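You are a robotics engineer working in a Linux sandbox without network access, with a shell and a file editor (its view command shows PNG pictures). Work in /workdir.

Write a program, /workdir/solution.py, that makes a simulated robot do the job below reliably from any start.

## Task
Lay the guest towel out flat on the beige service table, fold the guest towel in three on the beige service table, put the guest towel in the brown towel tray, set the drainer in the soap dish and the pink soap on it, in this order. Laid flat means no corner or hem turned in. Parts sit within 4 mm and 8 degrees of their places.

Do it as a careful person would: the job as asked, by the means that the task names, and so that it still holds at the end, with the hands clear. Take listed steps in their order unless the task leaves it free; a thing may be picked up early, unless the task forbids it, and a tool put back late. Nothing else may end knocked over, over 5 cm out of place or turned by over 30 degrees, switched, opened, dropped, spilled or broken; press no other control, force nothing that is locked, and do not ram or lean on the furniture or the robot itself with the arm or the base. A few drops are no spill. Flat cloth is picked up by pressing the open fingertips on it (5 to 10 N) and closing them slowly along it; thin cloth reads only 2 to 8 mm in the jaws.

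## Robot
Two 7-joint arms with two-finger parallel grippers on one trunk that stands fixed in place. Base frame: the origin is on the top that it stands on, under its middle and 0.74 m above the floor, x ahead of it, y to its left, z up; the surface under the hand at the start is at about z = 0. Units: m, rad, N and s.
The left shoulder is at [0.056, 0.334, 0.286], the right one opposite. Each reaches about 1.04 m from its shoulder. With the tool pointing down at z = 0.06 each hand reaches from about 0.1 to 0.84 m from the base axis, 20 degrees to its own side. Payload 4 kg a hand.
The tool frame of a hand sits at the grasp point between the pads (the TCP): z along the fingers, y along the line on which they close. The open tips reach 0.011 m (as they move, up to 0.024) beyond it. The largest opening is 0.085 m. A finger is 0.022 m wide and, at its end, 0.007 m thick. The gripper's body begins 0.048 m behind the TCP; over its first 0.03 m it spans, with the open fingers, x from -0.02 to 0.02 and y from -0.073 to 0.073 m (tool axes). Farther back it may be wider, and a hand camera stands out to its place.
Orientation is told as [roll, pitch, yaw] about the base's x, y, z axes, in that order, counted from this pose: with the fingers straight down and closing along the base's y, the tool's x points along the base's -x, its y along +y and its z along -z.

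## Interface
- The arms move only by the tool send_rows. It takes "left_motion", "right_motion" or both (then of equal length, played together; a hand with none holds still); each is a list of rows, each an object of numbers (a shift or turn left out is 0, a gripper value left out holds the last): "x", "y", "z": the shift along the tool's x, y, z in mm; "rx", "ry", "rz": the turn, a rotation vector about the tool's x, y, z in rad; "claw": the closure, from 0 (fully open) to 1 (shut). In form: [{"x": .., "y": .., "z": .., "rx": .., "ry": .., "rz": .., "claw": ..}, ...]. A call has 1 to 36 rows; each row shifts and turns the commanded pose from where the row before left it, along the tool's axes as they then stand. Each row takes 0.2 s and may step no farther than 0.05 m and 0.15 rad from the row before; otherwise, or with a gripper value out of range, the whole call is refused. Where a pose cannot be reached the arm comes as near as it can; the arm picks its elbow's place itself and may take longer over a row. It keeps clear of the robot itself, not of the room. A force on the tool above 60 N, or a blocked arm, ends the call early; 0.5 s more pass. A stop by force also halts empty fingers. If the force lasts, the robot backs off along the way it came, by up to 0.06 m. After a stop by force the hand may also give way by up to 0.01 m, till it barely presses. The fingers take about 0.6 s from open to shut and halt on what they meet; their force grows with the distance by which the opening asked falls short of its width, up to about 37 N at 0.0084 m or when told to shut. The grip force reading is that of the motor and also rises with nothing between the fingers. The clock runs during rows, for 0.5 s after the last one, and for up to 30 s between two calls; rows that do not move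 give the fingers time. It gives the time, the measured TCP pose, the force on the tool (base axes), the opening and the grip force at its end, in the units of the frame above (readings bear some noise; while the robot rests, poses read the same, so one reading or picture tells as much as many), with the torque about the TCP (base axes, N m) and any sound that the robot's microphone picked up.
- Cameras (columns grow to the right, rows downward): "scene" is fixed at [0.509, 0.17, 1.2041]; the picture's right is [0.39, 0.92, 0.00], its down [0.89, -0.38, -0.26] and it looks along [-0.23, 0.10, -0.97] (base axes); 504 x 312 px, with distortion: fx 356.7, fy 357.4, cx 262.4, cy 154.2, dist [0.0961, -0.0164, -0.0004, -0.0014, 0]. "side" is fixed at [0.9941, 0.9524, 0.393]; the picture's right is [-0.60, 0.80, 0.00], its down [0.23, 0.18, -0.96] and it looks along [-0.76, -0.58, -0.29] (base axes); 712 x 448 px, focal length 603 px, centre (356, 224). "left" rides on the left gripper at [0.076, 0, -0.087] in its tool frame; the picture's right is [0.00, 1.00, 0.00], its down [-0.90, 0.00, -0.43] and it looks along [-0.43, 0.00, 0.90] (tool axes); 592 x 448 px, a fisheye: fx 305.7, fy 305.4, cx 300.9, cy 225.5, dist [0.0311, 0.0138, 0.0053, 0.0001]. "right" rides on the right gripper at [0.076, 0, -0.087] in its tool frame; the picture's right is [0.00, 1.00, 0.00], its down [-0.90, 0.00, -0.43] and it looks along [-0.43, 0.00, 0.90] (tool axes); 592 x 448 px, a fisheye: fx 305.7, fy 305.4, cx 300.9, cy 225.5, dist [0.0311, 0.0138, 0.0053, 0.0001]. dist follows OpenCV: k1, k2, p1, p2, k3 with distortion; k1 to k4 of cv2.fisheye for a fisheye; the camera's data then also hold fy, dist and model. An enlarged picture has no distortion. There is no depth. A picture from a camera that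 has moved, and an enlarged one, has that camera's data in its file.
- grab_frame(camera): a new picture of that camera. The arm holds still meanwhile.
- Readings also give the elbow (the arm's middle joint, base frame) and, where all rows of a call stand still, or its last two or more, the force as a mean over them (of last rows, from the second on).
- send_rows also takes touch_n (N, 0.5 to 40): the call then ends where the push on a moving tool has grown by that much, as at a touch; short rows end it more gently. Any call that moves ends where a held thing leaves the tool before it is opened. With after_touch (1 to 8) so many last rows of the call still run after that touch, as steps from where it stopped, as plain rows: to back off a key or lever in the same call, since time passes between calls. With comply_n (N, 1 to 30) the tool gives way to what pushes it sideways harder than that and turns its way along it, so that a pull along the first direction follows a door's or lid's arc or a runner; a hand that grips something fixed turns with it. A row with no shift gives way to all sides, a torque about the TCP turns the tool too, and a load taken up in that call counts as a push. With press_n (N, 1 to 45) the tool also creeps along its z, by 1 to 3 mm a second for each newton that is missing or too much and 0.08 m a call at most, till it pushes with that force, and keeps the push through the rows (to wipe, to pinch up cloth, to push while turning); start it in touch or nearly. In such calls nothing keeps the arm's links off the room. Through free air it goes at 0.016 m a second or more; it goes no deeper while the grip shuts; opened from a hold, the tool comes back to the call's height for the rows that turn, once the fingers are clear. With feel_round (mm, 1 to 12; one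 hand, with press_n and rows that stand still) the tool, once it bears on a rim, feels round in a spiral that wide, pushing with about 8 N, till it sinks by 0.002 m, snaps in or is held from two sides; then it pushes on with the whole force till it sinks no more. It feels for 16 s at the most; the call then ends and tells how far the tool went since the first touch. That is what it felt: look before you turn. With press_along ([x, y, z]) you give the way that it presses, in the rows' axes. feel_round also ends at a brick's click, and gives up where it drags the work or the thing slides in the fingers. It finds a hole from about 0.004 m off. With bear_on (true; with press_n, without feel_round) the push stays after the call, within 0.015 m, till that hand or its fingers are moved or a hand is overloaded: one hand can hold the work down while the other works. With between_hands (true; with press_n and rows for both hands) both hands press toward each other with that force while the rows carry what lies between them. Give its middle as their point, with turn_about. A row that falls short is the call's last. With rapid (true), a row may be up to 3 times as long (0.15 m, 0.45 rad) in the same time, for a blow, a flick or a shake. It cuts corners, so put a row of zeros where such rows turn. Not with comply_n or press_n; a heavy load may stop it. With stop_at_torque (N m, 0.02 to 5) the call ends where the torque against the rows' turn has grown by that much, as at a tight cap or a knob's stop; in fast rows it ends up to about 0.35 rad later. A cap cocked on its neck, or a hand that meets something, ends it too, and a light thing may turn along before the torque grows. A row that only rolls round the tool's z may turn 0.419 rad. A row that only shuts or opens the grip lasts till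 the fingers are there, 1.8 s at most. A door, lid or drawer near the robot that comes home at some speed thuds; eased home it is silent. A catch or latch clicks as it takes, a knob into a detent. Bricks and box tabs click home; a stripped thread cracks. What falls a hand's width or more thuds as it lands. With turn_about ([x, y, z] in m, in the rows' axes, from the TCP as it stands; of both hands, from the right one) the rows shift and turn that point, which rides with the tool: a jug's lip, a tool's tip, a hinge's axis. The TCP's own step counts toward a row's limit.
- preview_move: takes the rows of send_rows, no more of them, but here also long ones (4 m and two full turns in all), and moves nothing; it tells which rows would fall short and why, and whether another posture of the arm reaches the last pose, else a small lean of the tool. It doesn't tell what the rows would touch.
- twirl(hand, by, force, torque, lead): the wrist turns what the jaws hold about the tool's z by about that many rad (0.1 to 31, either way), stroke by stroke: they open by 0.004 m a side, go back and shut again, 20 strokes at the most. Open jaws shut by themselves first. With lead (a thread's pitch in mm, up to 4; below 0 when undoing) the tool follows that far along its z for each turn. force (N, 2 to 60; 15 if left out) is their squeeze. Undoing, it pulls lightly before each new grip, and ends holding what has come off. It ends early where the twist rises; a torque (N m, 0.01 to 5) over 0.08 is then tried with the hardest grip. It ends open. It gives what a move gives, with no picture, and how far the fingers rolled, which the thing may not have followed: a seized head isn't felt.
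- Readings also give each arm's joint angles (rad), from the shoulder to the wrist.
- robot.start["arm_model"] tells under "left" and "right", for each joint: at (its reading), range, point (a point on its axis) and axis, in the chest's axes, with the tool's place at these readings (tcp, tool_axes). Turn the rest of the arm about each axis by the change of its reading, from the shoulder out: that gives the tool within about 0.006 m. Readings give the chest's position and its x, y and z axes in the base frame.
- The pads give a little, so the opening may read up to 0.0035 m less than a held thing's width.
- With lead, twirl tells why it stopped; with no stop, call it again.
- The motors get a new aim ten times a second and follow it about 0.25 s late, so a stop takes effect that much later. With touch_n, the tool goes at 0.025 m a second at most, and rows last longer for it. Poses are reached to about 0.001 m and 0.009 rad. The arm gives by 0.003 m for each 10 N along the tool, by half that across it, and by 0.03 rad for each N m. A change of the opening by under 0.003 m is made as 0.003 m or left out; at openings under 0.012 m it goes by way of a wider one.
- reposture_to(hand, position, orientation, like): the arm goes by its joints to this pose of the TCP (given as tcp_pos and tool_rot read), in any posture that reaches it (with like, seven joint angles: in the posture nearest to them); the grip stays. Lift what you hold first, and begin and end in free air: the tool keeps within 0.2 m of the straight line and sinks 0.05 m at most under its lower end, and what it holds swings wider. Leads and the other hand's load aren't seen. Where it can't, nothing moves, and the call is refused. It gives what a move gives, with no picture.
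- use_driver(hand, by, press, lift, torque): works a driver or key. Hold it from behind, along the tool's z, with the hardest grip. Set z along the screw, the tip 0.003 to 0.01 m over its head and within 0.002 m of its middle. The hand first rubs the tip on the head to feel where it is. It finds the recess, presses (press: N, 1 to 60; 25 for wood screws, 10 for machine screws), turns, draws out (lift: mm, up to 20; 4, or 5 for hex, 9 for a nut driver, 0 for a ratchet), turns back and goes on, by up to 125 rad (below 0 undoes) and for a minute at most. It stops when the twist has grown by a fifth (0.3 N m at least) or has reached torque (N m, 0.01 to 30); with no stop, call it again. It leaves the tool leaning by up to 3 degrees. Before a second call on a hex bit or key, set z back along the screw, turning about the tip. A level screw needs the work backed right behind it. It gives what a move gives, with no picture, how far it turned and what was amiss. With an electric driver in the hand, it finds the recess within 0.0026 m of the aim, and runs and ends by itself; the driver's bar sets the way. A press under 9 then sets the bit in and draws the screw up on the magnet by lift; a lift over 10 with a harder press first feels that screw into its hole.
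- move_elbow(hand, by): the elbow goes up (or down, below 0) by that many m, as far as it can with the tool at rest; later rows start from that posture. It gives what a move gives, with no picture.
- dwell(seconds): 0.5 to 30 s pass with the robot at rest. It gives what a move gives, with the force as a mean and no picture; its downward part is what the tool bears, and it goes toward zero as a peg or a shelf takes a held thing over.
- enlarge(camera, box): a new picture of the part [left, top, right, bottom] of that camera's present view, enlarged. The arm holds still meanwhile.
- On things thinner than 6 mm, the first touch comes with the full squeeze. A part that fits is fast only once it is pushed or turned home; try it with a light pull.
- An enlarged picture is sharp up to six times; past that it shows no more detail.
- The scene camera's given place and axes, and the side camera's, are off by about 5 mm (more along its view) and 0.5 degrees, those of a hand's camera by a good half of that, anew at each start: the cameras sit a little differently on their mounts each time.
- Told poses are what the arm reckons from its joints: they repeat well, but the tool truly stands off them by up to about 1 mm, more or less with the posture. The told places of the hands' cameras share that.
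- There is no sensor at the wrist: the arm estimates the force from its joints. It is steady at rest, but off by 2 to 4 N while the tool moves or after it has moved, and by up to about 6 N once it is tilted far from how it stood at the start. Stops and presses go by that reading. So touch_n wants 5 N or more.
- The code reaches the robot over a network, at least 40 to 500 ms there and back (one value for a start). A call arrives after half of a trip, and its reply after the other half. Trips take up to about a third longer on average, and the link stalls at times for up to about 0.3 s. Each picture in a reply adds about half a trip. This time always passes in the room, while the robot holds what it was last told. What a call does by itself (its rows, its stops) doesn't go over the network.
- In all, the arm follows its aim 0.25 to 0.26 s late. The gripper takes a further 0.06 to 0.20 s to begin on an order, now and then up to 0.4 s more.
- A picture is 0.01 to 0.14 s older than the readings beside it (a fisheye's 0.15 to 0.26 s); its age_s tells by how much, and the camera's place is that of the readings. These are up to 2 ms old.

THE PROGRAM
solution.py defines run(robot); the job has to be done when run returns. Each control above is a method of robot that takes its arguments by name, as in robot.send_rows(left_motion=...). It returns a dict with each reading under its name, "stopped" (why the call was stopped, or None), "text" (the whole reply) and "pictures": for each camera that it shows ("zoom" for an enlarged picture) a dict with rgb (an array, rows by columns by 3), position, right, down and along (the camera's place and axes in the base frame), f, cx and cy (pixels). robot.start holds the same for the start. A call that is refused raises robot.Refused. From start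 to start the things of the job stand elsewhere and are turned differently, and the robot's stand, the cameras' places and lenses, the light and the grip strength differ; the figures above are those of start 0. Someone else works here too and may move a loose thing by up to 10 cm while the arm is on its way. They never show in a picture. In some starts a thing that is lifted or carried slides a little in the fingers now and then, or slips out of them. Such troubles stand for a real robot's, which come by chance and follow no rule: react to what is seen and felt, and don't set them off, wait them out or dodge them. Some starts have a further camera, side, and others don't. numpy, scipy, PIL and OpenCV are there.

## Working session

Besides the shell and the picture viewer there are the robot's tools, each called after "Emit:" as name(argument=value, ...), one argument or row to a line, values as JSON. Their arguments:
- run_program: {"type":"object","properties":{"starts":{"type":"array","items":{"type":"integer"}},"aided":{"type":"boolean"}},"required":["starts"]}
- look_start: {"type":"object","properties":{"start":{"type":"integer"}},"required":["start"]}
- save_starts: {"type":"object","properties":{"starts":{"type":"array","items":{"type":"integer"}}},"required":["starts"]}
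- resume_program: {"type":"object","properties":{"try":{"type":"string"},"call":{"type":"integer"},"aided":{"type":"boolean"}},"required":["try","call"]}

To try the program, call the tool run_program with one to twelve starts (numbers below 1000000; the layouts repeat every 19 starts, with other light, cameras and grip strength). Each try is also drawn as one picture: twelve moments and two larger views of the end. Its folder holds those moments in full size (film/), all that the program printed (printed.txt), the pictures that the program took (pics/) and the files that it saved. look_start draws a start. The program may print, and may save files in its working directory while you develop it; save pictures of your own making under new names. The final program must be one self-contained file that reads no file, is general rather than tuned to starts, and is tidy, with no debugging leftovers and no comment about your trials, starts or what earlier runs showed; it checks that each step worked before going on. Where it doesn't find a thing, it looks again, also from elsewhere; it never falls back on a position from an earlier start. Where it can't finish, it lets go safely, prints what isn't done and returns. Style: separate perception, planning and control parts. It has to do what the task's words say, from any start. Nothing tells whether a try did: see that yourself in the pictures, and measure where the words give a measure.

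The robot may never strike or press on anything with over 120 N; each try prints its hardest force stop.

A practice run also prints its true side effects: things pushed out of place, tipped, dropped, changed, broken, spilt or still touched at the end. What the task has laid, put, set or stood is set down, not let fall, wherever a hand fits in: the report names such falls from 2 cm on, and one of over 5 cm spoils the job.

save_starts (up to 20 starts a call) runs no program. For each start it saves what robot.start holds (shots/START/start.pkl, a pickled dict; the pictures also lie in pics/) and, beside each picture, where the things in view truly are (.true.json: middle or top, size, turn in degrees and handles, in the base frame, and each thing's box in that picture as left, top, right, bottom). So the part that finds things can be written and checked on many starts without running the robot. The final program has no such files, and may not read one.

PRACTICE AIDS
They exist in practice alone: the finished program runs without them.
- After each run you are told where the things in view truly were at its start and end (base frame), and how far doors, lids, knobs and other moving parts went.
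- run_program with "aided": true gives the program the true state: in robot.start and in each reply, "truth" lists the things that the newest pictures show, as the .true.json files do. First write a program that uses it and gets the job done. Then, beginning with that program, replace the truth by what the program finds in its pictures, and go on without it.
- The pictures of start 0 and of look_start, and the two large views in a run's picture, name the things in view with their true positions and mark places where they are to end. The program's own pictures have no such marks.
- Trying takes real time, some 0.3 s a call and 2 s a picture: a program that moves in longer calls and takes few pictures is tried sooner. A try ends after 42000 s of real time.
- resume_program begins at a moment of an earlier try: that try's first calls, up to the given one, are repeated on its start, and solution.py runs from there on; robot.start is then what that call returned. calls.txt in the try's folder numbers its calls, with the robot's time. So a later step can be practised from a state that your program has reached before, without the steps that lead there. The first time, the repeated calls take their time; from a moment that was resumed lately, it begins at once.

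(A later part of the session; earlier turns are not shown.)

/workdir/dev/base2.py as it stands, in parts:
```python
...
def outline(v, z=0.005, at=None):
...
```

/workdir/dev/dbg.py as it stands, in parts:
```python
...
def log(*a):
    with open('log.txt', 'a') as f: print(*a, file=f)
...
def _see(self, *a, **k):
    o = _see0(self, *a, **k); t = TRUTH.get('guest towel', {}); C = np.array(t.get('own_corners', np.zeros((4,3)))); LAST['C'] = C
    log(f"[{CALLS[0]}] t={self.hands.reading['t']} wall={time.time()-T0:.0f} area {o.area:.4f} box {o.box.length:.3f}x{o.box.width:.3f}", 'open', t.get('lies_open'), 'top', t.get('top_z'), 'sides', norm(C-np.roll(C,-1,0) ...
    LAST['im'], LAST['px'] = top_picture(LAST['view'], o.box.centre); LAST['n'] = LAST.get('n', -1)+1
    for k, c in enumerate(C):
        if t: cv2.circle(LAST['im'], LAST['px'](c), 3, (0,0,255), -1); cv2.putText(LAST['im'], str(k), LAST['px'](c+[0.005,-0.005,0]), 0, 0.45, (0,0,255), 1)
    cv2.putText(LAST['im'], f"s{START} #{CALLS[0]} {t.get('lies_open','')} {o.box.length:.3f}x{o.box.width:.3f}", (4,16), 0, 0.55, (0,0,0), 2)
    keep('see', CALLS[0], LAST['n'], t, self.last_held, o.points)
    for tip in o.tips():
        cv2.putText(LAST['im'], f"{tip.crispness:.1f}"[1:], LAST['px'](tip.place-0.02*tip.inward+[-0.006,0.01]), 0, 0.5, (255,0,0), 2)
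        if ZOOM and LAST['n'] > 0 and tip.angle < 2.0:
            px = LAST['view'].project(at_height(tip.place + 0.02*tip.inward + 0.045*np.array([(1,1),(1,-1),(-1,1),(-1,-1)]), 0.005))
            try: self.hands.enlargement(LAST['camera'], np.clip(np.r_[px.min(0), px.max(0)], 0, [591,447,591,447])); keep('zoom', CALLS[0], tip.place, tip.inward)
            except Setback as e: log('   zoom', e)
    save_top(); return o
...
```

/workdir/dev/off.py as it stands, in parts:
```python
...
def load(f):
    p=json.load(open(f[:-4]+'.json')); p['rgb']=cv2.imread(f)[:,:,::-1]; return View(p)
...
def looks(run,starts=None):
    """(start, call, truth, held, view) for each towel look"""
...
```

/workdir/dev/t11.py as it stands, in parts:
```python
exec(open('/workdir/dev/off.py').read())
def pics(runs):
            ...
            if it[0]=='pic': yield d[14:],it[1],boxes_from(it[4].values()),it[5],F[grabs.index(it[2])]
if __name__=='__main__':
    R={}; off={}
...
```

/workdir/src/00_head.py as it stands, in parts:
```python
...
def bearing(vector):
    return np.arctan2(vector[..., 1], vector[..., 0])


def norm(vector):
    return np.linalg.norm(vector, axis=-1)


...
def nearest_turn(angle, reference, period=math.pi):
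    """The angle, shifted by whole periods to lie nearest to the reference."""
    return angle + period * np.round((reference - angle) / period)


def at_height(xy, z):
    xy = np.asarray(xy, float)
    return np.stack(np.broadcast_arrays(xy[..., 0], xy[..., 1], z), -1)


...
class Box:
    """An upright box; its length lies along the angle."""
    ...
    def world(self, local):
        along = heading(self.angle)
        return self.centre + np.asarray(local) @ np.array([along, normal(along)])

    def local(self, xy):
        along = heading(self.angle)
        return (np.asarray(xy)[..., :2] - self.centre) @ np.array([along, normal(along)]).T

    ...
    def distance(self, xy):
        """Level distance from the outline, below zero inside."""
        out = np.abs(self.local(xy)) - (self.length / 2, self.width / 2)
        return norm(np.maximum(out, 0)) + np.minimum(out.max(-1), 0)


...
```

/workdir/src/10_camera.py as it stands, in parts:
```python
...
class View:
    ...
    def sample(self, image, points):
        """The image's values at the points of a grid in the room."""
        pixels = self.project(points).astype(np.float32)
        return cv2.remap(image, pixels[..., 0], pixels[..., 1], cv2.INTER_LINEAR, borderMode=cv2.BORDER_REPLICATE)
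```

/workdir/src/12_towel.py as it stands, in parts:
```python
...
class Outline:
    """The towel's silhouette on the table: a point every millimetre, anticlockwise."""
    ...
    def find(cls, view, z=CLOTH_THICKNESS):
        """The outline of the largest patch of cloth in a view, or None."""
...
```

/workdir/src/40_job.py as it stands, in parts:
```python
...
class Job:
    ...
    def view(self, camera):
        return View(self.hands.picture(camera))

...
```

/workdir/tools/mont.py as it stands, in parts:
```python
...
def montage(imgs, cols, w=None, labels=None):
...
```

View /workdir/view/m.jpg

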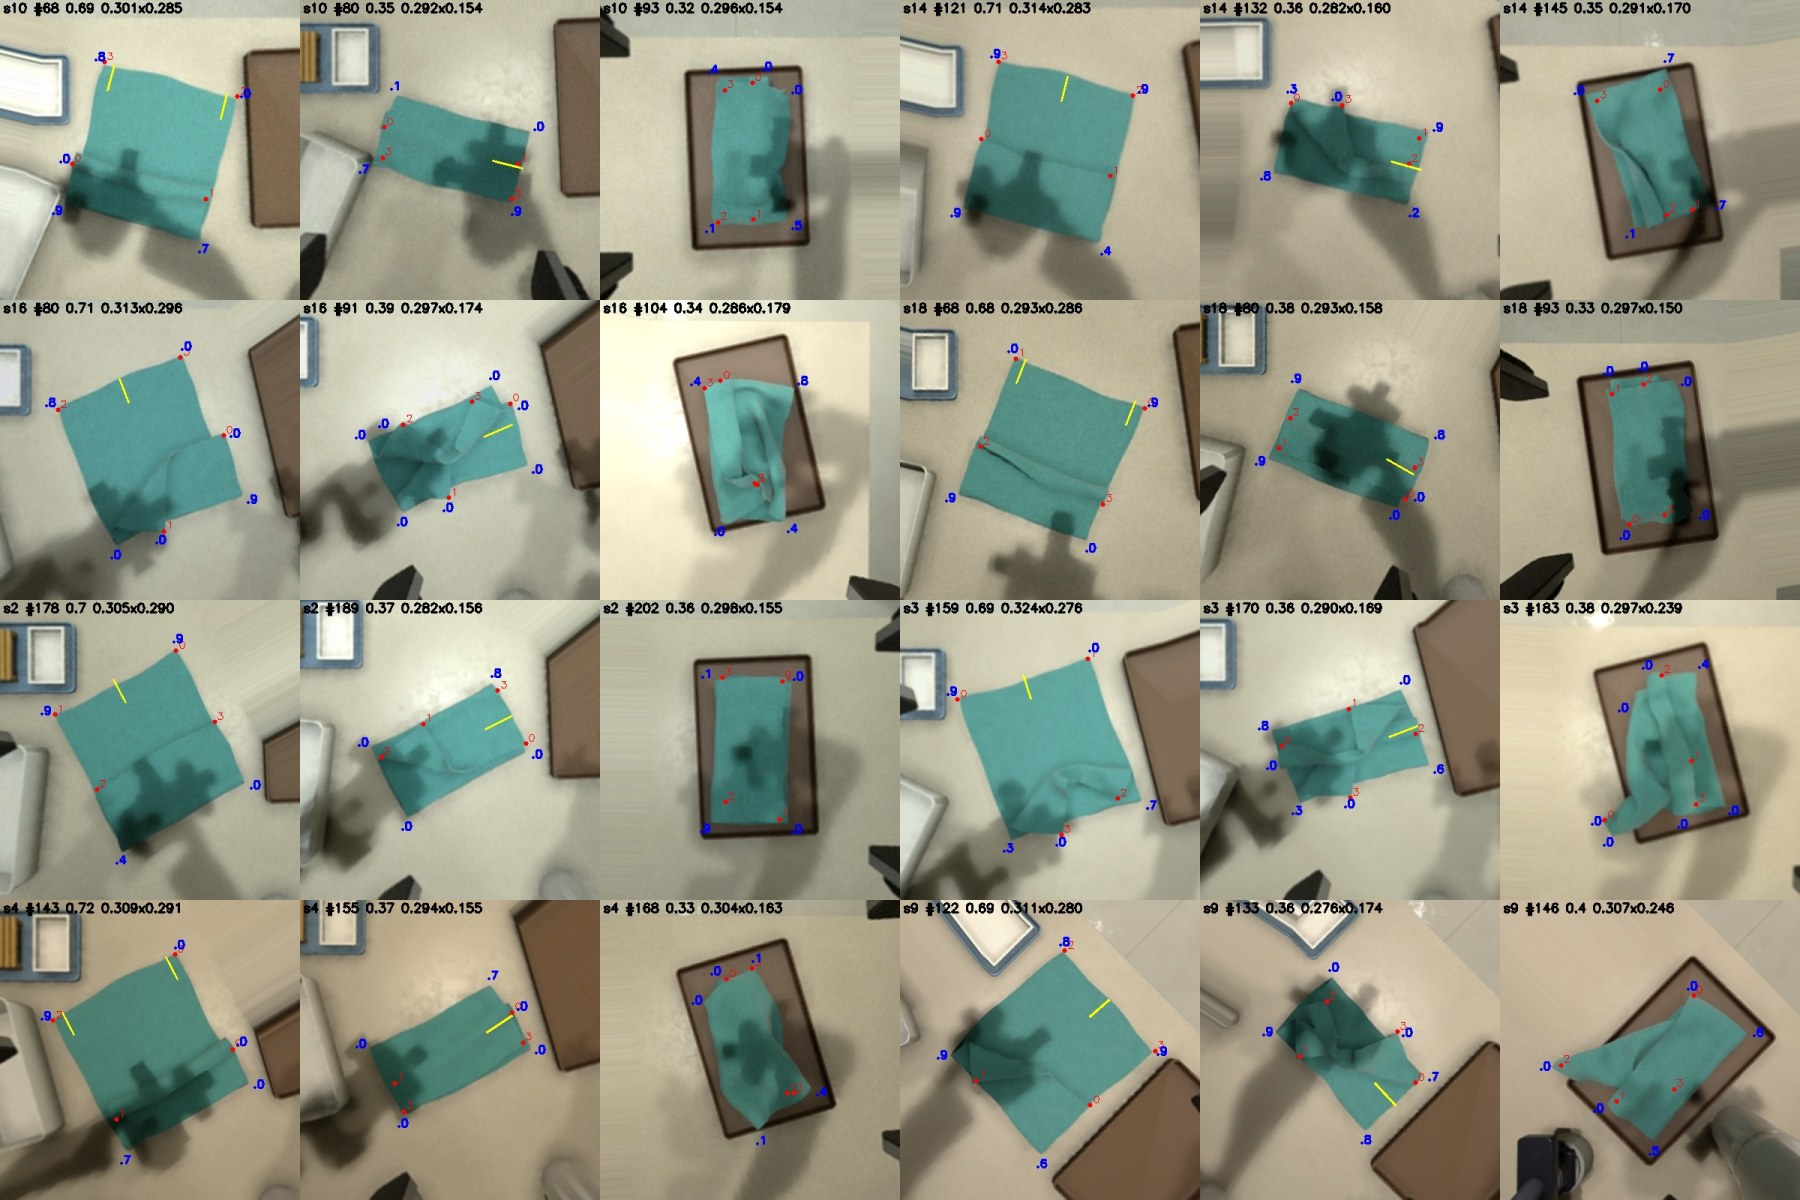

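```bash
cd /workdir && cat > dev/t14.py <<'E'
exec(open('/workdir/dev/off.py').read())
sys.path.insert(0,'tools'); from mont import *
def folded(runs):
    """looks right after a fold: (name, view, outline, inward angle, corners, count)"""
    for run in runs:
        prev={}
        for s,c,t,held,f in looks(run):
            p=prev.get(s); prev[s]=(t,c)
            if p is None or 'own_corners' not in t: continue
            a,b=p[0]['lies_open'],t['lies_open']
            if not ((a>0.97 and 0.6<b<0.8) or (0.65<a<0.75 and b<0.42 and run==13)): continue
            d=np.array(t['own_corners'])[:,:2]-np.array(p[0]['own_corners'])[:,:2]; k=np.argsort(norm(d))[2:]
            v=load(f); o=Outline.find(v)
            yield f'{run}/{s}#{c}',v,o,nearest_turn(o.box.angle,bearing(d[k].sum(0)),math.pi/2),np.array(t['own_corners'])[k],1+(b<0.5)
if __name__=='__main__':
    ims=[]
    for name,v,o,a,C,n in folded([13,14]):
        F=Box(o.box.centre,a,1,1); g=at_height(F.world(np.moveaxis(np.mgrid[-.17:.17:340j,-.16:.16:320j],0,-1)),0.008)
        L=np.log(v.sample(v.rgb,g)[...,1:].mean(-1)+6).astype(np.float32)
        r=ndimage.gaussian_filter(L,(2,5),order=(2,0))*4
        im=np.hstack([v.sample(v.rgb,g)[...,::-1].clip(0,255).astype(np.uint8),cv2.cvtColor((128+r*4000).clip(0,255).astype(np.uint8),cv2.COLOR_GRAY2BGR)]).copy()
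        for c in F.local(C): cv2.circle(im,(int((c[1]+.16)*1e3),int((c[0]+.17)*1e3)),4,(0,0,255),-1)
        cv2.putText(im,name,(4,16),0,0.6,(0,0,0),2); ims.append(im)
    print(len(ims)); cv2.imwrite('view/m.jpg',montage(ims[-30:],5,380),[1,88])
E
python3 dev/t14.py
```

```text
43
```

View /workdir/view/m.jpg

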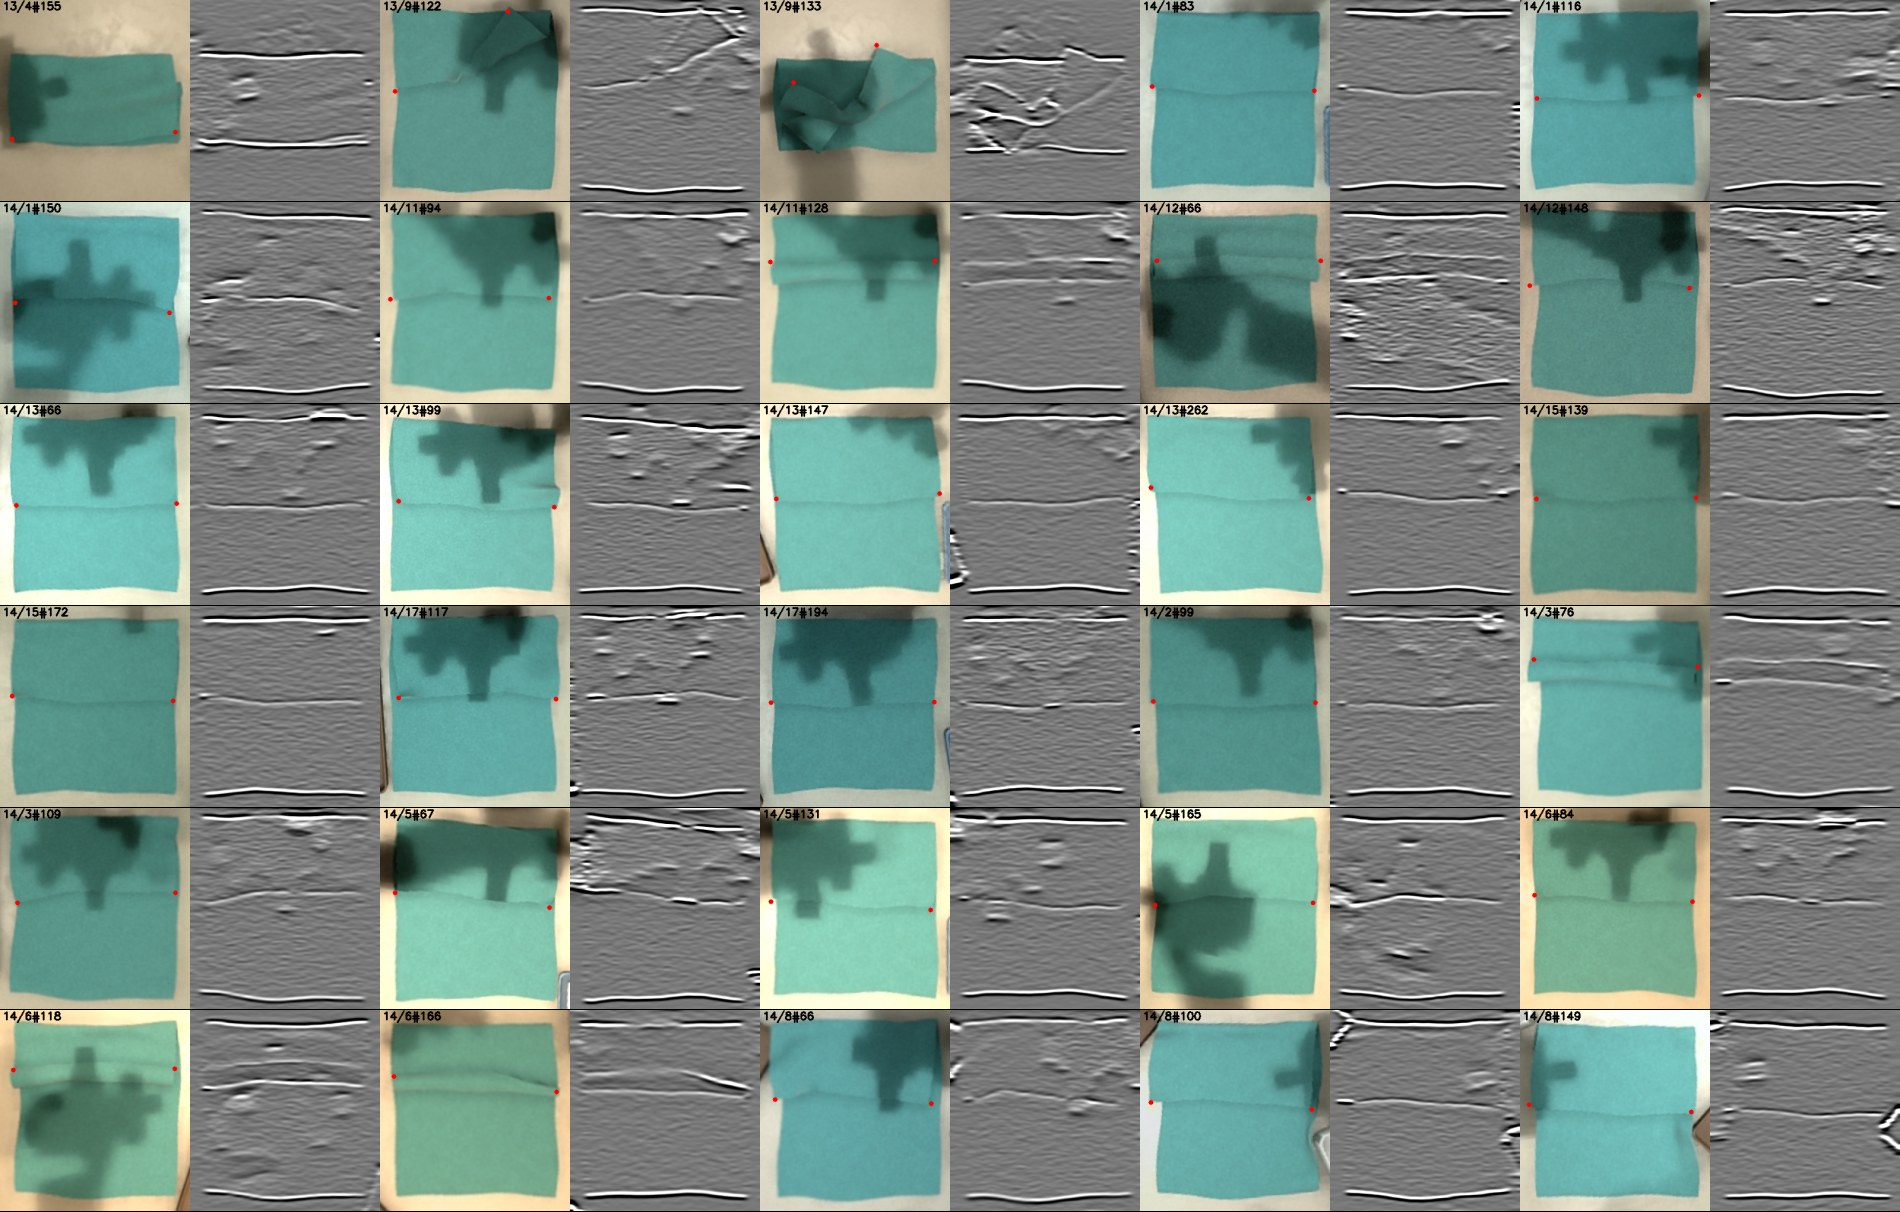

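```bash
cd /workdir && cat > dev/t15.py <<'E'
exec(open('/workdir/dev/t14.py').read().split("if __name__")[0])
def squared_up(outline, angle):
    frame = Box(outline.box.centre, nearest_turn(outline.box.angle, angle, math.pi / 2), 0.0, 0.0)
    low, high = np.percentile(frame.local(outline.points), (8, 92), axis=0)
    return Box(frame.world((low + high) / 2), frame.angle, *(high - low))
def hem_line(view, box):
    along = np.arange(0.03 - box.length / 2, box.length / 2 - 0.02, 0.001)
    across = np.arange(0.012 - box.width / 2, box.width / 2 - 0.012, 0.004)
    grid = box.world(np.stack(np.meshgrid(along, across), -1))
    logs = np.log(cv2.GaussianBlur(view.rgb[..., 1:].mean(-1), (0, 0), 0.7) + 6)
    lines = ndimage.gaussian_filter(view.sample(logs, at_height(grid, 0.008)), (1, 2), order=(0, 2))
    lines = np.clip(lines / np.median(np.abs(lines), 1, keepdims=True), -3, 6)
    totals = [lines[0]]
    for row in lines[1:]:
        totals.append(row + ndimage.grey_dilation(totals[-1], structure=[-1.0, 0.0, -1.0]))
    path = [totals[-1].argmax()]
    for row in totals[-2::-1]:
        path.append(np.argmax(row - 1.0 * np.abs(np.arange(len(row)) - path[-1]) - 1e3 * (np.abs(np.arange(len(row)) - path[-1]) > 1)))
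    return along[path] + box.length / 2, totals[-1].max() / len(lines)
for name,v,o,a,C,n in folded([13,14]):
    b=squared_up(o,a); p,s=hem_line(v,b); true=b.local(C)[:,0]+b.length/2; dev=np.abs(b.distance(o.points)).max()
    want=0.45-b.length if n==1 else b.length
    print(f'{name:10s} n{n} L {b.length:.3f} W {b.width:.3f} dev {dev:.3f} true short',((want-true)*1e3).round(),'seam short',((want-np.percentile(p,[0,50,100]))*1e3).round(),f'strength {s:.1f}')
E
python3 dev/t15.py
```

```text
13/10#68   n1 L 0.296 W 0.280 dev 0.010 true short [73. 71.] seam short [92. 86. 78.] strength 4.6
13/10#80   n2 L 0.151 W 0.286 dev 0.008 true short [24. 13.] seam short [118. 107. 104.] strength 1.2
13/14#121  n1 L 0.309 W 0.281 dev 0.010 true short [ 6. -4.] seam short [ 9.  4. -5.] strength 4.6
13/14#132  n2 L 0.153 W 0.279 dev 0.007 true short [163.  82.] seam short [42. 38. 30.] strength 2.5
13/16#80   n1 L 0.305 W 0.282 dev 0.015 true short [152.  26.] seam short [25. 21. 13.] strength 2.0
13/16#91   n2 L 0.164 W 0.287 dev 0.014 true short [165. 155.] seam short [69. 59. 49.] strength 0.8
13/18#68   n1 L 0.291 W 0.282 dev 0.010 true short [74. 56.] seam short [46. 45. 36.] strength 5.5
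13/18#80   n2 L 0.157 W 0.288 dev 0.015 true short [31. 27.] seam short [32. 28. 22.] strength 3.7
13/2#178   n1 L 0.298 W 0.284 dev 0.008 true short [20. 13.] seam short [19. 11.  6.] strength 4.9
13/2#189   n2 L 0.151 W 0.279 dev 0.008 true short [147.  17.] seam short [32. 26. 21.] strength 1.6
13/3#159   n1 L 0.301 W 0.275 dev 0.013 true short [135. 164.] seam short [119. 119. 115.] strength 1.5
13/3#170   n2 L 0.156 W 0.278 dev 0.012 true short [122. 153.] seam short [74. 61. 48.] strength 2.4
13/4#143   n1 L 0.306 W 0.283 dev 0.012 true short [76. 70.] seam short [85. 85. 79.] strength 5.8
13/4#155   n2 L 0.155 W 0.289 dev 0.011 true short [24. 12.] seam short [91. 86. 74.] strength 0.7
13/9#122   n1 L 0.306 W 0.276 dev 0.009 true short [140.   6.] seam short [19. 18. 11.] strength 2.0
13/9#133   n2 L 0.159 W 0.273 dev 0.016 true short [180. 117.] seam short [70. 53. 49.] strength 2.2
14/1#83    n1 L 0.294 W 0.281 dev 0.009 true short [32. 25.] seam short [25. 21. 15.] strength 5.2
14/1#116   n1 L 0.292 W 0.278 dev 0.008 true short [11. 16.] seam short [16.  9.  6.] strength 4.6
14/1#150   n1 L 0.297 W 0.282 dev 0.009 true short [  6. -11.] seam short [17. 11. -7.] strength 4.7
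14/11#94   n1 L 0.297 W 0.279 dev 0.010 true short [11.  9.] seam short [18. 14.  8.] strength 5.0
14/11#128  n1 L 0.294 W 0.280 dev 0.010 true short [77. 75.] seam short [81. 80. 74.] strength 4.7
14/12#66   n1 L 0.295 W 0.280 dev 0.011 true short [76. 77.] seam short [53. 49. 43.] strength 4.9
14/12#148  n1 L 0.312 W 0.280 dev 0.013 true short [ 6. 10.] seam short [20. 16.  8.] strength 3.9
14/13#66   n1 L 0.294 W 0.281 dev 0.006 true short [10.  7.] seam short [6. 3. 0.] strength 5.5
14/13#99   n1 L 0.288 W 0.278 dev 0.014 true short [25. 15.] seam short [21. 13.  8.] strength 4.8
14/13#147  n1 L 0.293 W 0.285 dev 0.013 true short [28. 20.] seam short [19. 12.  8.] strength 5.1
14/13#262  n1 L 0.295 W 0.291 dev 0.020 true short [35. 18.] seam short [25. 16. 12.] strength 5.0
14/15#139  n1 L 0.298 W 0.282 dev 0.006 true short [11. 13.] seam short [18. 10.  4.] strength 4.3
14/15#172  n1 L 0.294 W 0.280 dev 0.005 true short [26. 18.] seam short [22. 16. 13.] strength 5.1
14/17#117  n1 L 0.302 W 0.283 dev 0.012 true short [10.  8.] seam short [18. 12.  5.] strength 5.0
14/17#194  n1 L 0.290 W 0.278 dev 0.007 true short [18. 19.] seam short [16. 14.  8.] strength 4.5
14/2#99    n1 L 0.295 W 0.286 dev 0.014 true short [12. 13.] seam short [8. 6. 1.] strength 4.9
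14/3#76    n1 L 0.295 W 0.287 dev 0.014 true short [89. 77.] seam short [89. 87. 78.] strength 5.1
14/3#109   n1 L 0.311 W 0.285 dev 0.011 true short [10. -7.] seam short [ 9.  7. -8.] strength 4.8
14/5#67    n1 L 0.303 W 0.274 dev 0.014 true short [23. -2.] seam short [28. 13.  5.] strength 4.8
14/5#131   n1 L 0.294 W 0.279 dev 0.008 true short [17.  4.] seam short [18.  7.  5.] strength 4.6
14/5#165   n1 L 0.299 W 0.280 dev 0.008 true short [10.  6.] seam short [19. 16.  8.] strength 5.7
14/6#84    n1 L 0.292 W 0.276 dev 0.007 true short [32. 20.] seam short [28. 23. 19.] strength 5.3
14/6#118   n1 L 0.295 W 0.279 dev 0.011 true short [78. 77.] seam short [56. 55. 48.] strength 5.6
14/6#166   n1 L 0.290 W 0.279 dev 0.008 true short [70. 45.] seam short [46. 43. 36.] strength 5.3
14/8#66    n1 L 0.305 W 0.288 dev 0.020 true short [10.  3.] seam short [22. 12.  0.] strength 3.5
14/8#100   n1 L 0.297 W 0.284 dev 0.017 true short [17.  5.] seam short [19. 15.  5.] strength 5.2
14/8#149   n1 L 0.291 W 0.277 dev 0.009 true short [24. 13.] seam short [18.  7.  5.] strength 5.1
```

```bash
cd /workdir && for d in runs/01[56]_*; do echo ${d:5} $(grep -E "^  (grip|touch)" $d/log.txt | sed 's/  */ /g' | cut -c1-70| tr '\n' '|'); done | cut -c1-300; grep -h "HELD.*above" runs/016*/log.txt | sed 's/  */ /g' | tr '\n' '|'; grep -n "tip_rise" src/*.py; diff <(sed -n '/^def run0/,$p' runs/015_start1/solution.py) <(sed -n '/^def run0/,$p' runs/016_start22/solution.py) | head -20
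```

```text
015_start0 grip 0.0568 37.0 [-0.001 -0. 0.001] [-0.2, 1.1, 0.4]| touch True [-0.001 -0. -0.002] [0.4, 0.0, 0.5]| grip 0.042 36.7 [-0. -0.001 -0. ] [0.4, -0.6, 0.2]| touch True [0. 0. 0.] [1.0, -0.5, 0.7]|
015_start1 grip 0.0567 44.0 [ 0. -0. 0.001] [-1.0, -0.2, 4.6]| touch True [-0. -0. -0.002] [0.3, -1.2, 2.3]| grip 0.0418 44.0 [-0.001 0. -0.001] [0.2, -2.0, 0.9]| touch True [-0. -0.001 0. ] [-0.6, -0.6, 0.5]|
015_start2 grip 0.0568 22.0 [-0. -0. 0.] [-0.2, -0.2, -1.0]| touch True [ 0.001 0. -0.002] [-0.9, -0.9, 1.7]| grip 0.042 21.6 [-0.001 -0. 0. ] [-0.7, -0.6, -0.6]| touch True [0.001 0. 0. ] [-0.2, -1.6, 0.6]|
015_start5 grip 0.0571 24.3 [-0. 0. 0.001] [1.6, -0.9, 2.2]| touch True [-0. 0.001 -0.001] [1.1, -1.2, 1.4]| grip 0.042 24.6 [-0. -0. 0.001] [1.0, -0.3, 2.8]| touch True [-0. 0.001 -0. ] [1.3, -1.0, 0.2]|
015_start8 grip 0.0573 44.1 [-0. -0. 0.] [1.1, 0.4, -2.1]| touch True [ 0.001 -0.001 -0.002] [0.5, -0.4, -1.0]| grip 0.0 35.2 [-0.001 -0. -0.001] [0.1, -1.6, -1.1]| touch False [-0. 0. -0.009] [-0.2, -0.8, -0.9]|
015_start9 grip 0.0572 40.9 [-0.001 0. -0.001] [1.3, 1.0, -1.1]| touch True [ 0.001 -0.001 0.008] [0.7, 0.4, 3.1]| grip 0.042 40.3 [ 0.001 -0.001 0.001] [0.4, 2.8, 1.0]|
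016_start19 grip 0.0568 35.2 [-0. 0. 0.] [-1.3, 1.7, 2.4]| touch True [ 0. 0.001 -0.005] [-0.9, 0.0, 2.2]| grip 0.0 23.7 [-0. 0.001 -0. ] [-0.6, -0.1, 2.1]| touch True [ 0. -0. -0.006] [-1.3, 0.6, 2.0]|
016_start22 grip 0.0568 33.8 [ 0. -0. -0.] [1.1, -0.1, 0.0]| touch False [ 0.001 -0. -0.005] [-0.2, 0.9, 4.3]| grip 0.042 33.5 [-0.001 -0.001 0. ] [0.6, -1.0, 1.4]| touch True [-0. -0.001 -0. ] [0.6, -1.1, 3.4]|
016_start23 grip 0.0567 25.1 [-0. -0. 0.001] [1.7, 0.0, 0.0]| touch True [ 0. -0. -0.005] [1.5, 0.0, -0.1]| grip 0.0421 24.3 [ 0. -0.001 -0. ] [0.1, -2.4, 0.5]| touch True [-0. 0. -0.] [1.4, 0.3, 2.1]|
016_start25 grip 0.0572 30.8 [ 0.001 -0.001 0.001] [2.0, -1.3, -0.5]| touch False [-0. 0. -0.005] [0.2, -1.1, 3.0]| grip 0.042 30.4 [-0.001 -0.001 0.001] [0.2, -1.3, -0.1]| touch True [0.001 0. 0. ] [1.5, -2.2, -0.9]|
016_start26 grip 0.0572 24.0 [-0.001 0. 0.001] [-0.7, -0.4, 1.5]| touch True [ 0. 0. -0.005] [-0.3, -0.5, 1.9]| grip 0.0421 24.1 [-0. 0. 0.] [0.5, -0.4, 1.3]| touch True [-0. -0. -0.] [0.3, -0.6, 1.7]|
016_start29 grip 0.0569 35.9 [0. 0. 0.] [0.0, 0.8, 1.9]| touch True [ 0.001 0. -0.005] [-1.0, -0.1, -1.0]| grip 0.042 35.6 [ 0.001 -0. -0.001] [-0.3, 0.2, -0.8]| touch True [ 0.001 -0.001 0. ] [0.1, -0.4, 0.2]|
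016_start30 grip 0.0566 27.0 [0. 0. 0.001] [1.8, 1.0, 3.6]| touch True [-0.001 -0. -0.005] [1.6, -1.7, 2.9]| grip 0.0422 26.4 [-0.001 0. 0. ] [0.6, 0.1, 1.1]| touch True [-0.001 -0.001 -0. ] [0.9, -0.4, 1.3]|
016_start31 grip 0.057 44.6 [0. 0.001 0. ] [0.7, -0.4, 0.6]| touch True [ 0. -0. -0.005] [0.4, 0.2, 0.9]| grip 0.0419 44.3 [-0. -0. 0.] [1.0, 0.1, 0.4]| touch True [ 0. -0. -0.] [-0.4, -0.3, 2.4]|
016_start33 grip 0.0568 37.5 [-0. -0.001 0.001] [-0.6, 0.1, 0.7]| touch False [ 0.001 -0. -0.005] [-0.4, -0.7, 3.6]| grip 0.042 38.1 [-0. -0. 0.] [0.7, -0.4, -0.4]| touch True [-0. -0. -0.] [-0.9, -0.1, 1.0]|
016_start35 grip 0.0568 29.0 [-0.001 -0. 0. ] [0.5, -0.2, 1.5]| touch True [-0.001 -0. -0.005] [-0.4, -1.8, 2.0]| grip 0.042 28.3 [-0. -0. 0.] [-0.5, -0.7, 0.5]|
016_start37 grip 0.057 38.8 [ 0. -0. 0.001] [2.2, -1.5, -0.7]| touch True [-0. -0. -0.005] [0.0, 1.0, 0.4]| grip 0.0419 38.8 [-0.001 0. 0. ] [-0.4, -0.8, 1.3]|
016_start9 grip 0.0568 41.3 [-0. -0. 0.001] [-0.7, 1.1, 0.0]| touch True [-0. 0. -0.001] [1.5, 0.9, 1.2]| grip 0.0 32.6 [-0.001 -0. -0.001] [1.9, 2.3, -0.2]| touch True [ 0. 0. -0.005] [1.2, 0.9, 1.4]|
HELD drainer above [ 1. -1. -3.] 0 34.8|HELD drainer above [ 1. -0. -3.] 0 33.2|HELD soap above [ 1. -1. -6.] 0 34.0|HELD drainer above [-0. -0. -3.] 0 24.7|HELD soap above [ 0. -0. -7.] 0 25.2|HELD drainer above [-0. 1. -2.] 0 31.1|HELD soap above [ 0. 1. -5.] 0 30.7|HELD drainer above [ 1. -0. -3.] 0 23.6|HELD soap above [ 0. -1. -5.] 0 23.5|HELD drainer above [ 1. -0. -3.] 0 35.7|HELD soap above [ 1. -1. -7.] 0 35.8|HELD drainer above [-0. 0. -2.] 0 26.6|HELD soap above [-0. 1. -6.] 0 26.4|HELD drainer above [-0. 0. -3.] 0 44.8|HELD soap above [ 1. 0. -6.] 0 44.2|HELD drainer above [ 1. -0. -2.] 0 38.0|HELD soap above [ 0. -0. -6.] 0 38.3|HELD drainer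 above [ 1. -0. -3.] 0 28.7|HELD drainer above [-0. -0. -2.] 0 38.8|HELD drainer above [-0. -0. 2.] 0 40.6|src/00_head.py:112:def tip_rise(gap):
0a1,22
> def run0(robot):
>     note_truth(robot.start)
>     job = Job(robot); H = job.hands; job.get_ready(); shot(job, 'left', 'rest'); shot(job, 'right', 'rest'); job.view('scene'); job.things.update(true_boxes())
>     for n in ('towel tray', 'tub', 'soap tray'):
>         plan = job.planner.look(ring(job.things[n].corners(0.04))); H.move(plan['approach']); shot(job, *plan['camera'], n)
>     B = true_boxes()
>     hand = close_look(job, B['dish'], lambda h: easy_yaw(h, B['dish'].centre)+np.array([math.pi/2])); shot(job, hand, 'cal1', true_boxes()['dish'])
>     y = H.aim[hand][YAW]; close_look(job, B['dish'], lambda h: np.array([y-math.pi]), [hand]); shot(job, hand, 'cal2', true_boxes()['dish'])
>     for name, base, depth, top in (('drainer', 'dish', 0.013, 0.034), ('soap', 'drainer', 0.017, 0.051)):
>         b = true_boxes()[name]
>         close_look(job, b, lambda h: nearest_turn(b.angle, easy_yaw(h, b.centre))+np.array([0.0]), [hand]); shot(job, hand, name, true_boxes()[name])
>         b = true_boxes()[name]; now = H.aim[hand]; yaw = nearest_turn(b.angle, now[YAW]); g = pose(b.centre, b.top-depth, yaw, b.width+0.016, now[LEAN])
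>         H.move({hand: [altered(g, z=b.top+0.02)]}); shot(job, hand, name+' over')
>         H.move({hand: g}, 0.012); H.set_gap([hand], 0.0); log('  grip', H.opening(hand), H.reading[hand+'_grasp_force'], H.place(hand)-g[:3], H.reading[hand+'_wrist_force'])
>         g = H.aim[hand].copy(); up = top+0.012-b.top; H.move({hand: altered(g, rise=up)}); shot(job, hand, name+' lifted')
>         t = replace(true_boxes()[base], top=top); p = moved_with(g, b, t, nearest_turn(t.angle-b.angle, 0.0))
>         v = viewing_pose(at_height(t.centre, t.top), 0.13, p[YAW], 0.0, p[LEAN]); H.move({hand: altered(v, z=p[Z]+0.012)}); shot(job, hand, name+' carried')
>         t = replace(true_boxes()[base], top=top); p = moved_with(g, b, t, nearest_turn(t.angle-b.angle, 0.0))
>         H.move({hand: altered(p, rise=0.01)}); shot(job, hand, name+' above')
```

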